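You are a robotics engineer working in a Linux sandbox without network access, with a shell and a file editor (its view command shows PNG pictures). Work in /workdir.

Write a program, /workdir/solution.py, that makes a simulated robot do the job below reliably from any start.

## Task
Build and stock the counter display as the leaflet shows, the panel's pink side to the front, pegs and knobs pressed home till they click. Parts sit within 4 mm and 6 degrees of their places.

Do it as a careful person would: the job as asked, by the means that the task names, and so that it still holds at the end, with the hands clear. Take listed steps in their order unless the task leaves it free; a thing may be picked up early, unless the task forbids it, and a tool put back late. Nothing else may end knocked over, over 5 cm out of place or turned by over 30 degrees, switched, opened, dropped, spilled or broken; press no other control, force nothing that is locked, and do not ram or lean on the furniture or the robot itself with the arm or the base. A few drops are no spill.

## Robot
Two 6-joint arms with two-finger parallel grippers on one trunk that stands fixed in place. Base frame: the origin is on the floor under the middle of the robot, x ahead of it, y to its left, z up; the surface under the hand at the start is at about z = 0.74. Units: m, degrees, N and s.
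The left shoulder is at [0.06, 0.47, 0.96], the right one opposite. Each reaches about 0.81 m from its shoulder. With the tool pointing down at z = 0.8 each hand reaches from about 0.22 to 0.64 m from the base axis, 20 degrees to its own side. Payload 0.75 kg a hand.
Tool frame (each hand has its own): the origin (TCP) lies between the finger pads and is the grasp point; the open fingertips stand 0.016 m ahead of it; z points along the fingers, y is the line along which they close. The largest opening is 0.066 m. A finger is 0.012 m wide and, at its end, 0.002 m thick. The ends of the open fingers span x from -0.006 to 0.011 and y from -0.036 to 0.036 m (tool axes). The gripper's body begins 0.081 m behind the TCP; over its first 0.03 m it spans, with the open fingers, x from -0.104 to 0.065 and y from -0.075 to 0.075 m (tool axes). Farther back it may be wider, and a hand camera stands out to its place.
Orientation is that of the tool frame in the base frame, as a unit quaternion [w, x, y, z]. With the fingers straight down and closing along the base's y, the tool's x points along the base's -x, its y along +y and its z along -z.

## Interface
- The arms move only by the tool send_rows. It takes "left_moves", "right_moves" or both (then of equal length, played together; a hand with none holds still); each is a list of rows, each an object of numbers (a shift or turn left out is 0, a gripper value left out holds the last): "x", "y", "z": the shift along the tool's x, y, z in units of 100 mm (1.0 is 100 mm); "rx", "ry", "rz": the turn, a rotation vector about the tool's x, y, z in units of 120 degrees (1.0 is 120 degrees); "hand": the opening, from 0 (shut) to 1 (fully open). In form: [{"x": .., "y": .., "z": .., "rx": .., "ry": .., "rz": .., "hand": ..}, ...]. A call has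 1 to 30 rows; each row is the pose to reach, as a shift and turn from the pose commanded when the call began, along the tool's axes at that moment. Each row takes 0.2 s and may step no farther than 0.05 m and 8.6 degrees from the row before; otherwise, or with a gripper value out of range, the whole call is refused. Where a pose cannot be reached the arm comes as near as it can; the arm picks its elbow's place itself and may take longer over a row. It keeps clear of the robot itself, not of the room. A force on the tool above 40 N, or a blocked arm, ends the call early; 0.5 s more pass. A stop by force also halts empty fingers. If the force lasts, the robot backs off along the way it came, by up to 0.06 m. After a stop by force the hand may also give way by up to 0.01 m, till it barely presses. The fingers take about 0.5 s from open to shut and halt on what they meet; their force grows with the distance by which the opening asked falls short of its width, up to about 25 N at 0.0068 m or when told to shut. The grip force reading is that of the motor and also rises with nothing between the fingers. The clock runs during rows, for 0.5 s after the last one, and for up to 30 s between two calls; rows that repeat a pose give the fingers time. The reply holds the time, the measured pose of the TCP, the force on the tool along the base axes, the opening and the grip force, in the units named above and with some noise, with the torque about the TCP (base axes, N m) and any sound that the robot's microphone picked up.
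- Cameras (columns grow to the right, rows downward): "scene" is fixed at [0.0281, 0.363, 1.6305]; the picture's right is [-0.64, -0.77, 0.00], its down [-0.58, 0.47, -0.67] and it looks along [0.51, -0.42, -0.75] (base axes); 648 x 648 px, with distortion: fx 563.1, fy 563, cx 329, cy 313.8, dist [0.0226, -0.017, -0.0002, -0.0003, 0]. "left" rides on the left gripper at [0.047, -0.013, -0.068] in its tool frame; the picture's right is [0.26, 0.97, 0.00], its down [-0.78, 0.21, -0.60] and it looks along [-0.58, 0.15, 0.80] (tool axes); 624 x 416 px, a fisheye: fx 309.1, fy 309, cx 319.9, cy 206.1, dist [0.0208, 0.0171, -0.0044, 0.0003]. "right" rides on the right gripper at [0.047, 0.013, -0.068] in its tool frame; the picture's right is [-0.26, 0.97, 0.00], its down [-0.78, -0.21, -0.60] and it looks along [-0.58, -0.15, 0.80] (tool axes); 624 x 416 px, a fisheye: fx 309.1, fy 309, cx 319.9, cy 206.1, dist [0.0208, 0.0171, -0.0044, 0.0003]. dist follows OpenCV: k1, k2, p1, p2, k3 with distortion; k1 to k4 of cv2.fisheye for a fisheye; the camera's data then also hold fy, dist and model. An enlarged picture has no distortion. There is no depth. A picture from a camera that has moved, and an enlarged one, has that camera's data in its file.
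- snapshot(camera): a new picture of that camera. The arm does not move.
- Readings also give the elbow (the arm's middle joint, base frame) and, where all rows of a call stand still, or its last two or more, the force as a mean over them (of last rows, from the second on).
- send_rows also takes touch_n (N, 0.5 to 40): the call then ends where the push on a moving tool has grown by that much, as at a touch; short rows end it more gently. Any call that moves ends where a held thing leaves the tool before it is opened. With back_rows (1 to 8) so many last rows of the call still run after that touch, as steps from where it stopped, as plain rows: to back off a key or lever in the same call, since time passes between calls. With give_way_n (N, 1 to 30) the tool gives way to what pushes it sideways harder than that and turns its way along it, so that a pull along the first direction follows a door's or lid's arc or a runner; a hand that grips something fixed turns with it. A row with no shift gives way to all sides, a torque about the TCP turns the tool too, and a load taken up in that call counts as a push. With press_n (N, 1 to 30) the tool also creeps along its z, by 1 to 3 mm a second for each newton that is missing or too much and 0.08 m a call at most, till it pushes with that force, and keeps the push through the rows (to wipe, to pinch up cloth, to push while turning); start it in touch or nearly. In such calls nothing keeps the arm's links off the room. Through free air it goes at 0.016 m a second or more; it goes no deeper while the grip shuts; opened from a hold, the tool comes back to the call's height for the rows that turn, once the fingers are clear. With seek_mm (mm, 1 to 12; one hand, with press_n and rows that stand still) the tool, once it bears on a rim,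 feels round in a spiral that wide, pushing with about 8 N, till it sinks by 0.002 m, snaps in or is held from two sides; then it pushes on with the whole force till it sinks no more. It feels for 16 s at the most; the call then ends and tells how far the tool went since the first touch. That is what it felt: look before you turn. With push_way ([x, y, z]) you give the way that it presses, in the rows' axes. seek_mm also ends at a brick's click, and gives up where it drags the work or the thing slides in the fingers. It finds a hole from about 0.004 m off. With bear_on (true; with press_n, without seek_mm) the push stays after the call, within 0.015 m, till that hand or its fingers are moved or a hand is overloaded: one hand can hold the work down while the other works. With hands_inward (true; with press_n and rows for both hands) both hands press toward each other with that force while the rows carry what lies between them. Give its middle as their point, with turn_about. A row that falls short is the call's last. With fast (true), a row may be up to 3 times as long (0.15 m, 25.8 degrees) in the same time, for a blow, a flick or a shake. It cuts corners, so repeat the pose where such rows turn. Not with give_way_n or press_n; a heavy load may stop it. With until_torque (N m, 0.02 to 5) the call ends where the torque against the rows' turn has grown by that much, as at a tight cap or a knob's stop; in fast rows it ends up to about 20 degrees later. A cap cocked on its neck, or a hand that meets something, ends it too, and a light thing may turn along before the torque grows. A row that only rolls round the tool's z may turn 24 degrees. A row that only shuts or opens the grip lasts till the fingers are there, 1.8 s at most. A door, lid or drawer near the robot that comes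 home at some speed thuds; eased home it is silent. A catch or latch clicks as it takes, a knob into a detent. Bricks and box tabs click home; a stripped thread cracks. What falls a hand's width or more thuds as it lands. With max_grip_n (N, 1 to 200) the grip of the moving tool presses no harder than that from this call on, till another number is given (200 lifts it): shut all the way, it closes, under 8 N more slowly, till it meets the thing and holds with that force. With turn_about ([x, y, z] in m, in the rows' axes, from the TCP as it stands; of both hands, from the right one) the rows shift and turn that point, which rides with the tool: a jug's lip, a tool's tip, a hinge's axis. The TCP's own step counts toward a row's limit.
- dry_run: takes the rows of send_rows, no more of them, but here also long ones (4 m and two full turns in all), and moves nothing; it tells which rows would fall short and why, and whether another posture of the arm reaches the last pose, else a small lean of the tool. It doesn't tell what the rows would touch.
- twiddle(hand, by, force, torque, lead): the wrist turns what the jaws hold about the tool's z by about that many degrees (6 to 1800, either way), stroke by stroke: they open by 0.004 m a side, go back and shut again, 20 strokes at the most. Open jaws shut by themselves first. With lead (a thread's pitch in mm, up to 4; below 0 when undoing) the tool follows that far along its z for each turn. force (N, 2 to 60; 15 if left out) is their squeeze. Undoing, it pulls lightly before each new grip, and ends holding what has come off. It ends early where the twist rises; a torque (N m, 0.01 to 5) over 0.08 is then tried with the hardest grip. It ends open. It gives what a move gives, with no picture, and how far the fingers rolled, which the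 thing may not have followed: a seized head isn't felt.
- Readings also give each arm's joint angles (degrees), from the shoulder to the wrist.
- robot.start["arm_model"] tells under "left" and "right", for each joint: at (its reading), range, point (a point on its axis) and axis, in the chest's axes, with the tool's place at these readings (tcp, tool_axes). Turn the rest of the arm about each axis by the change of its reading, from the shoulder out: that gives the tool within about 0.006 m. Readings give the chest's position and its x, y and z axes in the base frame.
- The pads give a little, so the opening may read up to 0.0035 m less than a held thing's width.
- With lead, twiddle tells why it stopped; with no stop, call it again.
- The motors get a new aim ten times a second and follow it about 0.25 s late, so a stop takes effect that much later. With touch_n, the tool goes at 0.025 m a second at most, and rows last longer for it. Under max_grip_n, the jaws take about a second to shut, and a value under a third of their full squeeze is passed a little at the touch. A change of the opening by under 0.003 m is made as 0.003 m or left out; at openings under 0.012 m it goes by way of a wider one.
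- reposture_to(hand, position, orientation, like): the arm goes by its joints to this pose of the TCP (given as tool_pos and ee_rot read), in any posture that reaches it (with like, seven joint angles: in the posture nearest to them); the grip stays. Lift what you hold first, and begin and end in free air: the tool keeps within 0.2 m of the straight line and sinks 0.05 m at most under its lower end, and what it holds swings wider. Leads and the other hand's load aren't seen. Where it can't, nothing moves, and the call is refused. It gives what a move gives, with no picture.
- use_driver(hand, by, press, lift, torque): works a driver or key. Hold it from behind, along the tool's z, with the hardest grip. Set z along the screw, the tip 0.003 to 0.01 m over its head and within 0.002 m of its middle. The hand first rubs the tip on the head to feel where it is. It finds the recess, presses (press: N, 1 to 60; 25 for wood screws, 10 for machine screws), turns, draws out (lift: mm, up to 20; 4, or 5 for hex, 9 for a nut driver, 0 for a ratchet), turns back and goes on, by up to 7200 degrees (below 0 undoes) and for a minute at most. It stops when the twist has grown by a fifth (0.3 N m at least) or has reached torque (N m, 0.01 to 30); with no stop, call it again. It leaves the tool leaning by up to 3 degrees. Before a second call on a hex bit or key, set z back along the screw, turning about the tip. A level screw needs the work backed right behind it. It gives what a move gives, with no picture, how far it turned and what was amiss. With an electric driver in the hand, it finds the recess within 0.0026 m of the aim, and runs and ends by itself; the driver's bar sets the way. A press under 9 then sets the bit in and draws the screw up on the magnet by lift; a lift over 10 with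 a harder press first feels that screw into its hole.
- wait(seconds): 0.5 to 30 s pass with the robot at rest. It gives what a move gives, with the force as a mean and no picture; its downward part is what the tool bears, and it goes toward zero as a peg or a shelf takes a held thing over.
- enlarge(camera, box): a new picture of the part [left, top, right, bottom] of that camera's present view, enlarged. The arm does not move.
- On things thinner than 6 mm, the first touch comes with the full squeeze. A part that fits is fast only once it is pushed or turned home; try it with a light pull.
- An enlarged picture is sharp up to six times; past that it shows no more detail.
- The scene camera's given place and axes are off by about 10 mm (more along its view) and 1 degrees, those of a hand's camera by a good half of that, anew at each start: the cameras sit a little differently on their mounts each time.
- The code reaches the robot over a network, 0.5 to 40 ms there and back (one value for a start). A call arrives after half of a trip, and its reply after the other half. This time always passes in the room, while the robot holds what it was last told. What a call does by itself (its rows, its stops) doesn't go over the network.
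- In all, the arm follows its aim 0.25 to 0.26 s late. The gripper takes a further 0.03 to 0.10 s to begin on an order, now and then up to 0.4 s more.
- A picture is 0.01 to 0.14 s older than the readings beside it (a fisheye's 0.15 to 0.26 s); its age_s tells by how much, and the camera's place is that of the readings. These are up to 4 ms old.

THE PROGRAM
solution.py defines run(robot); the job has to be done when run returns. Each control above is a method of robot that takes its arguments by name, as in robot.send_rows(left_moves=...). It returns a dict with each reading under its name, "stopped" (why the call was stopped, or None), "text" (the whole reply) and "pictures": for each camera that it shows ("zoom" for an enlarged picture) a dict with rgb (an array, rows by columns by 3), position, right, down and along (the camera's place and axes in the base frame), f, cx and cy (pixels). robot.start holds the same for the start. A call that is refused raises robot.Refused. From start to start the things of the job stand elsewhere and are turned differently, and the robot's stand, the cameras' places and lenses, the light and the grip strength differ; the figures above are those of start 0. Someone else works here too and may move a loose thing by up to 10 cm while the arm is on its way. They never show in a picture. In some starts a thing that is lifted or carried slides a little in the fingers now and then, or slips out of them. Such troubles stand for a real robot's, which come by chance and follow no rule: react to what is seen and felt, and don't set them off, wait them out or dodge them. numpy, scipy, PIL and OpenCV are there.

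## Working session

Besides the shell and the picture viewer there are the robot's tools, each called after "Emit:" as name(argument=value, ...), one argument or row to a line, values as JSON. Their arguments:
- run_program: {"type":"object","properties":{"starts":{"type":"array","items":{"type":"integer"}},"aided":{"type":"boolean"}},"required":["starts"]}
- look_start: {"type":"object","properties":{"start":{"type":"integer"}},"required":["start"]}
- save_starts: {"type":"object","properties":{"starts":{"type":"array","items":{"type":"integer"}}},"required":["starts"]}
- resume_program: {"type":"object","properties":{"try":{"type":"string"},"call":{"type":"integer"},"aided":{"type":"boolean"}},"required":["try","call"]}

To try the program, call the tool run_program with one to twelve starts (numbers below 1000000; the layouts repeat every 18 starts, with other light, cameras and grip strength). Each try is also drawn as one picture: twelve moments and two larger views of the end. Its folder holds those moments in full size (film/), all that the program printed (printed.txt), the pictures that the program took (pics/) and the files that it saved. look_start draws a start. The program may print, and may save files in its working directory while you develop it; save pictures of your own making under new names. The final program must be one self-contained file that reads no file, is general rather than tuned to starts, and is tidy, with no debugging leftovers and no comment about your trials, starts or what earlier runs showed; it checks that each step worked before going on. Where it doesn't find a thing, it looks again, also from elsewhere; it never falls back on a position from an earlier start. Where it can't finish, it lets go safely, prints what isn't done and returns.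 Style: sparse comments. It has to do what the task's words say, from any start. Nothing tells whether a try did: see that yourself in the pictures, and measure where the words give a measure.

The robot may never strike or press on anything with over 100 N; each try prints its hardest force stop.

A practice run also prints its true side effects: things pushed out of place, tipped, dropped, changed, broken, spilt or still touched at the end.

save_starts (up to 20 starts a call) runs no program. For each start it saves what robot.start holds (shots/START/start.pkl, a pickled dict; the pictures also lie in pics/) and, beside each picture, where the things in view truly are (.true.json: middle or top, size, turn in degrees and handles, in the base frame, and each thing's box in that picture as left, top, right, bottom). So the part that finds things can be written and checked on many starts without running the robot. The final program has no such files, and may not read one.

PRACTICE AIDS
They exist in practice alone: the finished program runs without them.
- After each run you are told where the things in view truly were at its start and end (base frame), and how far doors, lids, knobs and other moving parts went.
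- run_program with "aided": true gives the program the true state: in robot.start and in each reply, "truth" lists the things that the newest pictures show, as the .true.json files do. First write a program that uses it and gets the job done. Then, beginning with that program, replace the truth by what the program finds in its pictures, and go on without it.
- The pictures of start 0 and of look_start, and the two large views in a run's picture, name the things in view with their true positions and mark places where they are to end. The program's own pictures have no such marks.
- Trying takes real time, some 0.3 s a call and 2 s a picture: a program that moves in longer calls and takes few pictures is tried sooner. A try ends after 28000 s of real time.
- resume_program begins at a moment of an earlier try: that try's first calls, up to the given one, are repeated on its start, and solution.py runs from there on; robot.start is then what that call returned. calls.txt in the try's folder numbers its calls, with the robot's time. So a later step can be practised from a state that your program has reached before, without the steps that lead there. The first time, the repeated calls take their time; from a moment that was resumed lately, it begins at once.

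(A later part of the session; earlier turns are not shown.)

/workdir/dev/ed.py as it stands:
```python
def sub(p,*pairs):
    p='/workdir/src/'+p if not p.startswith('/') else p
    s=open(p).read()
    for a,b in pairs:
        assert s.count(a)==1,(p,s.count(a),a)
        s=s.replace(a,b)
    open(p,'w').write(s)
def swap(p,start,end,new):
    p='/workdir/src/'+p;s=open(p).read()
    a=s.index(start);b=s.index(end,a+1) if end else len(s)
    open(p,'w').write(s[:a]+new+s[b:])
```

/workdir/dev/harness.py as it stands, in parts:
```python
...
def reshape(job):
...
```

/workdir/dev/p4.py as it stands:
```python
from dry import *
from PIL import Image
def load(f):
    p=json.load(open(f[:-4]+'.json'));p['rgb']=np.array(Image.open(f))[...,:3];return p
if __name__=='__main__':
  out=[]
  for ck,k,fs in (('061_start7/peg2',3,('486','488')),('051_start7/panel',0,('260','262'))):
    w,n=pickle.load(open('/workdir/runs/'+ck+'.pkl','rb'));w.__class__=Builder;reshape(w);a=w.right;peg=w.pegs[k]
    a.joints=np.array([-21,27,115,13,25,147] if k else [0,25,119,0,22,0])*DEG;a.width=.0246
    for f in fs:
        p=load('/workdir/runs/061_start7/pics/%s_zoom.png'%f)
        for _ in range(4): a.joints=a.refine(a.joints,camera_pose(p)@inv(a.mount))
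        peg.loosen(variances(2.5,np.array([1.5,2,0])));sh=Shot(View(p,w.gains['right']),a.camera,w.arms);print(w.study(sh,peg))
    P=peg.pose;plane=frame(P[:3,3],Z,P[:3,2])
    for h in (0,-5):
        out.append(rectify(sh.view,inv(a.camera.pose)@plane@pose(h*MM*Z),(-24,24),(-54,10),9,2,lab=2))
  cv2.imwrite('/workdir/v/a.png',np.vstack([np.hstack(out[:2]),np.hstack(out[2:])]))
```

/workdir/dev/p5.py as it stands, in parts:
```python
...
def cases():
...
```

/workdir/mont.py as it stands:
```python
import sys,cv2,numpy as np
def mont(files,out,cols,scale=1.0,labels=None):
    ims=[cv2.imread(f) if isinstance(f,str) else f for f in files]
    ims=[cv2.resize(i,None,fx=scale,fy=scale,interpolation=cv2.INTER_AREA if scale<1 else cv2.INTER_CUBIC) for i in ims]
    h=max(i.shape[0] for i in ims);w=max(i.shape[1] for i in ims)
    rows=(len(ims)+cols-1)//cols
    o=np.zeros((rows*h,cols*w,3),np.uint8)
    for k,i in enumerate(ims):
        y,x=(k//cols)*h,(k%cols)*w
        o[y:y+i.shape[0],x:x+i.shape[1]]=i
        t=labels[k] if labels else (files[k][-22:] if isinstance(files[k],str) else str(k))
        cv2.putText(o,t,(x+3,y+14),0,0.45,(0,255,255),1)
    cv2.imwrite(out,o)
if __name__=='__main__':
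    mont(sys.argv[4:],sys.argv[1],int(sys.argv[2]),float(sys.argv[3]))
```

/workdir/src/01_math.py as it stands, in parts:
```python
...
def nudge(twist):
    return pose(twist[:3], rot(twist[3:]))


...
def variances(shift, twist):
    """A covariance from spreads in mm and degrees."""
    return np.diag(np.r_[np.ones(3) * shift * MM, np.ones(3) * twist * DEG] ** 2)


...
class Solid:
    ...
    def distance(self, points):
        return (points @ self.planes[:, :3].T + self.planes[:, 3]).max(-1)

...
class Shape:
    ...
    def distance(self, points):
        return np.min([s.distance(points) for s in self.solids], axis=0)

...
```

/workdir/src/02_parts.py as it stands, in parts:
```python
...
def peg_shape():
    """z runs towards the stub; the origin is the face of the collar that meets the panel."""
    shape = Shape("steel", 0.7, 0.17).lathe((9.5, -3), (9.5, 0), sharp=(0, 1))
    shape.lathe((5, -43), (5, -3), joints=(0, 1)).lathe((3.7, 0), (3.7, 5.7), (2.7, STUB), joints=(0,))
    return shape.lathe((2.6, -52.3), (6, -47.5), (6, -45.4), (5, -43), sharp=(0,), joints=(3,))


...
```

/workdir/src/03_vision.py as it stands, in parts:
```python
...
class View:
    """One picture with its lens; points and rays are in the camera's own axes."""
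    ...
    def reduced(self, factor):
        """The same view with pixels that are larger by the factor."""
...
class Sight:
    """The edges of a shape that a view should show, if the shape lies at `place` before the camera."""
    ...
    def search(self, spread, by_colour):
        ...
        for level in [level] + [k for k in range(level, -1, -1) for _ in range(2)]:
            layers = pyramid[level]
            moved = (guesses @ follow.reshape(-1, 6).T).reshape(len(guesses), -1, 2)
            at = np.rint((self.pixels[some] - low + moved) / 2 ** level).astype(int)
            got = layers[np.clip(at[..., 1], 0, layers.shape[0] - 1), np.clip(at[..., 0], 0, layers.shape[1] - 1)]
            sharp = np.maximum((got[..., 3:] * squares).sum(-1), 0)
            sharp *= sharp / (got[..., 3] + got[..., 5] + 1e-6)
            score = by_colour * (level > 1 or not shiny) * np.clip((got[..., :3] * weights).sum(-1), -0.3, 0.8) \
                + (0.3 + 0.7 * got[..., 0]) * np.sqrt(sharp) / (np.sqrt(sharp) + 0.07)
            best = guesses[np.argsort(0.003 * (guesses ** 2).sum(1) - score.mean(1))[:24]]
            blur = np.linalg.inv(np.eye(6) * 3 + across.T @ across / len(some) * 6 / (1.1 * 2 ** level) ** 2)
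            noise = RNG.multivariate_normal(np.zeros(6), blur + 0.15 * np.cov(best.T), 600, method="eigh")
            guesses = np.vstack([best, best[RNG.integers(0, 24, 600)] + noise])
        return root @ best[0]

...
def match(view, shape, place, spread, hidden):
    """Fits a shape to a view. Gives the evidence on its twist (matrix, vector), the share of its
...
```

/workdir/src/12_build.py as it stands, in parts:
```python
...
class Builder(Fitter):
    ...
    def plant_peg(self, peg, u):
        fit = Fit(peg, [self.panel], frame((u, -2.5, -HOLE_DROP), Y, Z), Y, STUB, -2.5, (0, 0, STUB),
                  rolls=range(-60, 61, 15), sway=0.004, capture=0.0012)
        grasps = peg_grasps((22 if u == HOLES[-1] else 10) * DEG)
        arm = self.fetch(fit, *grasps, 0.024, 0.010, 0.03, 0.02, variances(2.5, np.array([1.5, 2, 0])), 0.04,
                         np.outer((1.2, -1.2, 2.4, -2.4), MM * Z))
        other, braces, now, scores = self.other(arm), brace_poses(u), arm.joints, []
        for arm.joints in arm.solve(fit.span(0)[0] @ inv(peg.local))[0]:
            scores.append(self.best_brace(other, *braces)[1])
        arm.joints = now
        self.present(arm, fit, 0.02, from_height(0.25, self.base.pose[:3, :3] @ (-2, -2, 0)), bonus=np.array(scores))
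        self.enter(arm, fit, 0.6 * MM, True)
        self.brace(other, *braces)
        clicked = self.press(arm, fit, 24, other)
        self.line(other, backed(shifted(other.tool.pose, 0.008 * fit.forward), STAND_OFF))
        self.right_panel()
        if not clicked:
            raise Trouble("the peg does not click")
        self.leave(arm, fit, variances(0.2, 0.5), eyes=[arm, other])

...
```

```bash
cd /workdir; cat > dev/p6.py <<'EOF'
from p5 import *
import lib
def mk(first,count,pts,sat,bc,keep=24,prior=.003,likew=.7):
  def search(self, spread, by_colour):
        values, vectors = np.linalg.eigh(spread)
        root = vectors * np.sqrt(np.maximum(values, 1e-14))
        some = RNG.permutation(len(self.pixels))[:pts]
        follow, across = self.follow[some] @ root, self.across[some] @ root
        nx, ny = self.normals[some].T
        weights = np.array([0 * nx, -nx * self.border[some], -ny * self.border[some]], np.float32).T
        squares = np.array([nx * nx, 2 * nx * ny, ny * ny], np.float32).T
        scatter = 1.3 * np.sqrt((across ** 2).sum(1).mean())
        guesses = np.vstack([np.zeros(6), 1.3 * RNG.normal(size=(count, 6))])
        level = int(np.clip(np.log2(max(scatter, 1) / 2.2), 0, first))
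        low = np.maximum(self.pixels.min(0) - 4 * scatter - 8, 0).astype(int)
        high = (self.pixels.max(0) + 4 * scatter + 8).astype(int)
        shiny = self.shape.shiny
        pyramid = list(self.view.layers(self.shape.colour, shiny, level, np.s_[low[1]:high[1], low[0]:high[0]]))
        for level in [level] + [k for k in range(level, -1, -1) for _ in range(2)]:
            layers = pyramid[level]
            moved = (guesses @ follow.reshape(-1, 6).T).reshape(len(guesses), -1, 2)
            at = np.rint((self.pixels[some] - low + moved) / 2 ** level).astype(int)
            got = layers[np.clip(at[..., 1], 0, layers.shape[0] - 1), np.clip(at[..., 0], 0, layers.shape[1] - 1)]
            sharp = np.maximum((got[..., 3:] * squares).sum(-1), 0)
            sharp *= sharp / (got[..., 3] + got[..., 5] + 1e-6)
            score = bc*by_colour * (level > 1 or not shiny) * np.clip((got[..., :3] * weights).sum(-1), -0.3, 0.8) \
                + (1-likew + likew * got[..., 0]) * np.sqrt(sharp) / (np.sqrt(sharp) + sat)
            best = guesses[np.argsort(prior * (guesses ** 2).sum(1) - score.mean(1))[:keep]]
            blur = np.linalg.inv(np.eye(6) * 3 + across.T @ across / len(some) * 6 / (1.1 * 2 ** level) ** 2)
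            noise = RNG.multivariate_normal(np.zeros(6), blur + 0.15 * np.cov(best.T), 600, method="eigh")
            guesses = np.vstack([best, best[RNG.integers(0, keep, 600)] + noise])
        return root @ best[0]
  return search
sh=peg_shape();V=[]
for p,g,P,best in cases():
    v=View(p,g);V.append((v.reduced(sh.roughness*v.focal[0]/sh.distance(inv(P)[None,:3,3])[0]),P,best))
def trial(*a,**k):
    lib.Sight.search=mk(*a,**k);R=np.random.default_rng(1);o=[];t=time.time()
    for v,P,best in V:
        S=variances(3.2,np.array([1.8,2.2,0.5]));bad=0
        for j in range(8):
            Q=P@nudge(R.multivariate_normal(np.zeros(6),S));r=match(v,sh,Q,S,nothing);bad+=not r or r[2]<best-.1
        o.append(int(bad))
    print(a,k,o,'t %.2f'%((time.time()-t)/72),flush=True)
if __name__=='__main__':
  trial(5,1400,170,.07,1)
  trial(5,1400,170,.07,1,likew=0)
  trial(5,1400,170,.03,1,likew=0)
  trial(2,5000,110,.07,1,likew=0)
  trial(2,5000,110,.03,1,likew=0)
  trial(2,5000,110,.03,0,likew=0)
  trial(1,12000,110,.03,0,likew=0)
EOF
./py p6.py
```

```text
(5, 1400, 170, 0.07, 1) {} [0, 0, 0, 0, 0, 1, 5, 5, 6] t 0.22
(5, 1400, 170, 0.07, 1) {'likew': 0} [0, 0, 0, 0, 0, 0, 0, 0, 0] t 0.10
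(5, 1400, 170, 0.03, 1) {'likew': 0} [0, 0, 0, 0, 0, 0, 0, 0, 0] t 0.11
(2, 5000, 110, 0.07, 1) {'likew': 0} [0, 0, 0, 0, 0, 0, 0, 0, 0] t 0.10
(2, 5000, 110, 0.03, 1) {'likew': 0} [0, 0, 0, 0, 0, 0, 0, 0, 0] t 0.09
(2, 5000, 110, 0.03, 0) {'likew': 0} [0, 0, 0, 0, 0, 0, 0, 0, 0] t 0.09
(1, 12000, 110, 0.03, 0) {'likew': 0} [0, 0, 0, 0, 0, 0, 0, 0, 0] t 0.14
```

```bash
cd /workdir; cat > /tmp/e.py <<'EOF'
from ed import *
sub('03_vision.py',("+ (0.3 + 0.7 * got[..., 0]) * np.sqrt(sharp)","+ np.maximum(0.3 + 0.7 * got[..., 0], shiny) * np.sqrt(sharp)"))
sub('12_build.py',("variances(2.5, np.array([1.5, 2, 0])), 0.04,","variances(np.array([1.5, 0.7, 2.5]), np.array([0.7, 2, 0])), 0.04,"))
EOF
./py /tmp/e.py; ./py p5.py
```

```text
0.84 bad 0 [] t 0.11
0.87 bad 0 [] t 0.09
0.89 bad 0 [] t 0.09
0.88 bad 0 [] t 0.09
0.87 bad 0 [] t 0.09
0.86 bad 0 [] t 0.09
0.93 bad 0 [] t 0.10
0.93 bad 1 [0.69] t 0.14
0.94 bad 0 [] t 0.10
```

Emit:
resume_program(
  try="061_start7",
  call=435,
  aided=true,
)

```text
start 7: the program ran to its end; ended at 926 s after 195 calls; force stops 0; side effects: none; picture: runs/063_start7/film.png
truly, at the start (base frame, m): display base middle [0.593, -0.125, 0.757], turned -93.0 degrees; grooved post middle [0.555, 0.28, 0.854], turned -180.0 degrees; grooved post middle [0.555, 0.21, 0.854], turned -180.0 degrees; pink peg panel middle [0.746, 0.2, 0.81], turned -90.0 degrees; header sign middle [0.695, 0.2, 0.769], turned -90.0 degrees; red hair tie card middle [0.625, -0.442, 0.784], turned -90.0 degrees; yellow hair tie card middle [0.565, -0.358, 0.784], turned -90.0 degrees; blue hair tie card middle [0.625, -0.358, 0.784], turned -90.0 degrees; purple hair tie card middle [0.565, -0.442, 0.784], turned -90.0 degrees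; black elastics tub middle [0.414, -0.186, 0.761], turned -135.0 degrees; orange elastics tub middle [0.426, -0.077, 0.761], turned 47.0 degrees; green elastics tub middle [0.57, 0.105, 0.761], turned 68.0 degrees; pink post knob middle [0.457, 0.251, 0.76], turned -91.0 degrees; pink post knob middle [0.457, 0.197, 0.76], turned -93.0 degrees; display peg middle [0.466, -0.331, 0.761], turned -90.0 degrees; display peg middle [0.466, -0.377, 0.761], turned -90.0 degrees
truly, at the end (base frame, m): display base middle [0.359, -0.014, 0.757], turned -88.0 degrees; grooved post middle [0.401, 0.13, 0.859], turned -88.0 degrees; grooved post middle [0.411, -0.154, 0.858], turned 92.0 degrees; pink peg panel middle [0.406, -0.011, 0.84], turned -88.0 degrees; header sign middle [0.695, 0.2, 0.769], turned -90.0 degrees; red hair tie card middle [0.375, 0.082, 0.857], turned -87.0 degrees; yellow hair tie card middle [0.38, 0.019, 0.858], turned -86.0 degrees; blue hair tie card middle [0.381, -0.044, 0.857], turned -87.0 degrees; purple hair tie card middle [0.386, -0.105, 0.857], turned -87.0 degrees; black elastics tub middle [0.382, -0.342, 0.761], turned -165.0 degrees; orange elastics tub middle [0.26, -0.266, 0.761], turned 16.0 degrees; green elastics tub middle [0.377, 0.237, 0.761], turned 98.0 degrees; pink post knob middle [0.457, 0.251, 0.76], turned -91.0 degrees; pink post knob middle [0.457, 0.197, 0.76], turned -93.0 degrees; display peg middle [0.385, -0.105, 0.887], turned -86.0 degrees; display peg middle [0.383, -0.043, 0.887], turned -87.0 degrees
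[[[0.407, -0.011, 0.84], -88.0, 90, [0.774, 0.906]], [[0.466, -0.331, 0.761], -90.0, 90, [0.751, 0.771]], [[0.383, -0.043, 0.887], -87.0, 91, [0.876, 0.899]], [[0.381, 0.019, 0.888], -88.0, 90, [0.875, 0.901]]] [[[0.402, 0.13, 0.858], -88.0, 0, [0.748, 0.969]], [[0.412, -0.154, 0.858], 92.0, 0, [0.748, 0.969]], [[0.457, 0.251, 0.76], -91.0, 0, [0.748, 0.773]]]
CHECKPOINT peg3 503
CHECKPOINT card0 546
CHECKPOINT card1 575
CHECKPOINT card2 603
CHECKPOINT card3 629
[[[0.375, 0.082, 0.857], -87.0, 1, [0.815, 0.898]], [[0.38, 0.019, 0.858], -86.0, 2, [0.816, 0.899]], [[0.381, -0.044, 0.857], -87.0, 1, [0.816, 0.898]], [[0.386, -0.105, 0.857], -87.0, 2, [0.815, 0.899]]]
```

```bash
cd /workdir; ./l 063 125 | cut -c1-125 | grep -v "> press"
```

```text
STEP peg3 t=634.1
GRASP peg right [0.0 -3.0 -22.6] z [0.00 -0.97 0.26] x [0.00 0.26 0.97] 0.01
  > at peg [-0.5 0.3 0.4][0.2 0.1 -0.1] [-21 27 115 12 26 147]
  > regarded peg aside [0.0 0.5 3.9] gaps [21.9] sd [0.67 0.90 0.42] tilt [-0.7 0.5 -0.9]
  > seen peg aside [0.1 -3.2 1.0] gaps [6.9] sd [0.22 0.43 0.23] tilt [0.5 0.1 0.6]
  > eased peg aside [0.0 -0.4 0.6] gaps [3.7] sd [0.28 0.46 0.28] tilt [0.0 -0.1 0.0]
  > eased peg aside [0.0 -0.2 0.7] gaps [2.0] sd [0.30 0.46 0.30] tilt [-0.1 0.2 -0.1]
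  > eased peg aside [0.0 -0.9 -3.2] gaps [3.6] sd [0.31 0.47 0.32] tilt [0.1 0.0 -0.3]
  > eased peg aside [-0.0 0.2 4.0] gaps [1.5] sd [0.33 0.48 0.33] tilt [-0.4 0.1 0.2]
  > pecked peg aside [-0.0 1.0 0.7] gaps [-2.6] sd [0.36 0.50 0.36] tilt [-0.1 0.2 0.0]
  > seen peg aside [-0.0 0.9 0.2] gaps [-2.6] sd [2.07 0.57 0.27] tilt [0.4 0.2 -0.2]
GRASP brace [72.0 4.0 -18.0] [0.79 -0.41 -0.46] -1.35
  > braced [-1.3 -1.0 -0.6][0.0 0.0 0.1] [39 61 40 69 74 -78]
#489 {'left': 1} [0.4295, -0.0645, 0.9116] F[2.8, 5.2, 0.0] w0.0 g24.1 heard: snap
  > left peg (np.float64(0.4614926886437363), np.float64(99.68242074704705)) [0.0 0.0 -0.0][-0.0 -0.0 0.0]
  > left peg (np.float64(0.7767700312227127), np.float64(13.981860562008828)) [0.1 -0.2 -0.0][0.1 0.0 -0.0]
CHECKPOINT peg3 503
STEP card0 t=728.3
GRASP red card right [16.0 0.0 3.0] z [-0.42 0.00 -0.91] x [0.91 0.00 -0.42] -0.89
  > at red card [-0.1 -0.5 0.7][0.2 -0.1 0.0] [8 52 56 -27 75 106]
  > regarded red card aside [0.1 -2.2 1.6] gaps [18.6] sd [0.68 0.81 0.50] tilt [-0.1 0.8 -1.7]
  > regarded red card aside [0.1 -1.6 -1.2] gaps [6.7] sd [0.72 0.81 0.49] tilt [0.4 -0.8 -0.0]
  > seen red card aside [0.1 -1.6 -1.2] gaps [6.7] sd [0.72 0.81 0.49] tilt [0.4 -0.8 -0.0]
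  > eased red card aside [0.0 -0.4 -1.2] gaps [3.6] sd [0.74 0.82 0.51] tilt [-0.1 -0.2 0.2]
  > eased red card aside [-0.0 1.0 -0.2] gaps [1.8] sd [0.75 0.82 0.52] tilt [-0.1 -0.1 0.1]
  > eased red card aside [-0.0 0.1 -1.4] gaps [3.4] sd [0.75 0.83 0.53] tilt [-0.2 -0.1 0.1]
  > eased red card aside [-0.1 1.6 2.7] gaps [-0.5] sd [0.76 0.83 0.53] tilt [0.2 0.6 -0.3]
  > pecked red card aside [-0.0 0.7 -0.4] gaps [-8.5] sd [0.78 0.85 0.56] tilt [-0.1 0.0 0.0]
  > regarded red card aside [-0.0 0.9 -0.9] gaps [-6.7] sd [0.66 0.78 0.49] tilt [-0.7 0.2 0.9]
  > seen red card aside [-0.0 0.9 -0.9] gaps [-6.7] sd [0.66 0.78 0.49] tilt [-0.7 0.2 0.9]
  > regarded red card aside [0.1 -2.1 0.2] gaps [7.6] sd [0.69 0.78 0.47] tilt [0.6 -0.4 -0.6]
  > seen red card aside [0.1 -2.1 0.2] gaps [7.6] sd [0.69 0.78 0.47] tilt [0.6 -0.4 -0.6]
  > eased red card aside [0.0 -0.4 0.2] gaps [4.9] sd [0.72 0.80 0.51] tilt [-0.1 -0.2 0.1]
  > pecked red card aside [0.0 -0.2 -0.0] gaps [-11.8] sd [0.76 0.83 0.55] tilt [-0.2 -0.2 -0.1]
  > seen red card aside [0.0 -0.3 -0.4] gaps [-12.3] sd [0.62 0.81 0.34] tilt [-0.4 -0.4 -0.4]
  > pushed red card aside [-0.0 0.2 -0.0] gaps [-28.9] sd [0.66 0.85 0.42] tilt [0.1 -0.2 -0.3]
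  > seen red card aside [-0.0 0.2 -0.2] gaps [-29.3] sd [0.66 0.82 0.32] tilt [1.0 -1.2 -0.6]
  > left red card ((0.86599594), (86.599594)) [0.2 -0.1 -1.1][2.5 -1.8 -0.7]
CHECKPOINT card0 546
STEP card1 t=792.0
GRASP yellow card right [16.0 0.0 3.0] z [-0.34 0.00 -0.94] x [0.94 0.00 -0.34] -0.14
  > at yellow card [-0.1 -0.5 0.5][-0.1 -0.3 0.4] [-2 41 76 -23 66 97]
  > regarded yellow card aside [0.0 -0.9 0.4] gaps [20.1] sd [0.66 0.76 0.45] tilt [0.4 -1.7 -1.9]
  > seen yellow card aside [-0.0 1.1 1.3] gaps [5.8] sd [0.61 0.70 0.33] tilt [0.0 0.6 -0.1]
  > eased yellow card aside [-0.0 0.3 0.9] gaps [3.4] sd [0.62 0.71 0.34] tilt [0.2 0.4 -0.1]
  > eased yellow card aside [0.0 -0.7 0.7] gaps [1.4] sd [0.63 0.71 0.35] tilt [0.2 0.0 0.1]
  > eased yellow card aside [0.0 -1.4 -1.9] gaps [3.5] sd [0.63 0.72 0.37] tilt [0.0 -0.4 0.1]
  > eased yellow card aside [-0.0 1.4 0.2] gaps [1.4] sd [0.64 0.72 0.38] tilt [-0.0 -0.1 -0.2]
  > pecked yellow card aside [-0.0 0.9 -0.5] gaps [-11.5] sd [0.67 0.74 0.42] tilt [-0.1 -0.1 -0.1]
  > seen yellow card aside [-0.0 0.2 -0.4] gaps [-11.5] sd [0.62 0.71 0.31] tilt [-0.4 0.7 -0.4]
  > pushed yellow card aside [-0.0 1.0 0.9] gaps [-28.6] sd [0.66 0.75 0.40] tilt [0.3 0.1 0.1]
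  > seen yellow card aside [-0.0 1.1 0.8] gaps [-28.3] sd [0.58 0.60 0.28] tilt [0.1 -0.0 0.2]
  > left yellow card ((0.83460325), (211.98923)) [-1.3 1.2 0.3][0.9 -1.8 0.3]
CHECKPOINT card1 575
STEP card2 t=834.7
GRASP blue card right [16.0 0.0 3.0] z [-0.26 0.00 -0.97] x [-0.97 0.00 0.26] -0.54
  > at blue card [-0.1 -0.8 0.5][-0.0 0.0 0.1] [-2 58 43 -21 84 -90]
  > regarded blue card aside [0.1 -2.2 2.3] gaps [18.3] sd [0.70 0.81 0.49] tilt [0.4 -5.9 -0.1]
  > seen blue card aside [0.0 -0.0 -1.4] gaps [6.9] sd [0.64 0.73 0.37] tilt [-0.2 0.2 -0.6]
  > eased blue card aside [0.0 -1.2 -1.1] gaps [2.9] sd [0.66 0.74 0.40] tilt [0.2 -0.3 0.3]
  > eased blue card aside [0.0 -0.9 -0.9] gaps [2.7] sd [0.66 0.74 0.40] tilt [0.1 -0.3 0.2]
  > eased blue card aside [-0.0 0.5 0.7] gaps [3.1] sd [0.67 0.74 0.40] tilt [-0.1 0.1 0.1]
  > pecked blue card aside [-0.0 0.4 0.3] gaps [-11.4] sd [0.69 0.76 0.45] tilt [-0.3 0.0 -0.3]
  > seen blue card aside [0.0 -0.1 -0.1] gaps [-11.4] sd [0.60 0.71 0.34] tilt [-0.4 0.3 -0.7]
  > pushed blue card aside [0.0 -0.3 0.9] gaps [-27.7] sd [0.64 0.73 0.41] tilt [0.2 -0.0 -0.0]
  > seen blue card aside [0.0 -1.0 0.7] gaps [-28.0] sd [0.52 0.53 0.26] tilt [0.4 -0.3 -0.2]
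  > left blue card ((0.87721777), (251.7615)) [-0.6 -0.8 0.2][1.6 -0.2 0.0]
CHECKPOINT card2 603
STEP card3 t=878.0
GRASP purple card right [-16.0 0.0 3.0] z [-0.09 0.00 -1.00] x [-1.00 0.00 0.09] 0.05
  > at purple card [-0.8 0.4 0.3][-0.1 -0.1 -0.1] [-3 43 70 -5 73 -92]
  > regarded purple card aside [0.0 -1.2 4.5] gaps [19.2] sd [0.60 0.75 0.54] tilt [0.3 1.2 0.1]
  > seen purple card aside [-0.0 0.3 -0.4] gaps [7.8] sd [0.56 0.68 0.34] tilt [-0.2 -0.4 -0.5]
  > eased purple card aside [-0.0 0.3 -0.1] gaps [4.8] sd [0.57 0.68 0.35] tilt [-0.0 -0.0 -0.0]
  > pecked purple card aside [-0.0 0.9 0.8] gaps [-11.0] sd [0.62 0.71 0.44] tilt [-0.7 0.1 -0.1]
  > seen purple card aside [-0.0 -0.0 0.1] gaps [-11.0] sd [0.56 0.68 0.32] tilt [-0.8 0.0 -0.5]
  > pushed purple card aside [-0.0 0.2 1.8] gaps [-28.0] sd [0.60 0.71 0.40] tilt [-0.1 0.0 0.2]
  > seen purple card aside [-0.0 0.4 1.8] gaps [-28.4] sd [0.51 0.56 0.29] tilt [0.4 -0.3 0.1]
  > left purple card ((0.88266456), (253.32474)) [-0.7 1.9 0.3][1.1 1.4 -0.1]
CHECKPOINT card3 629
```

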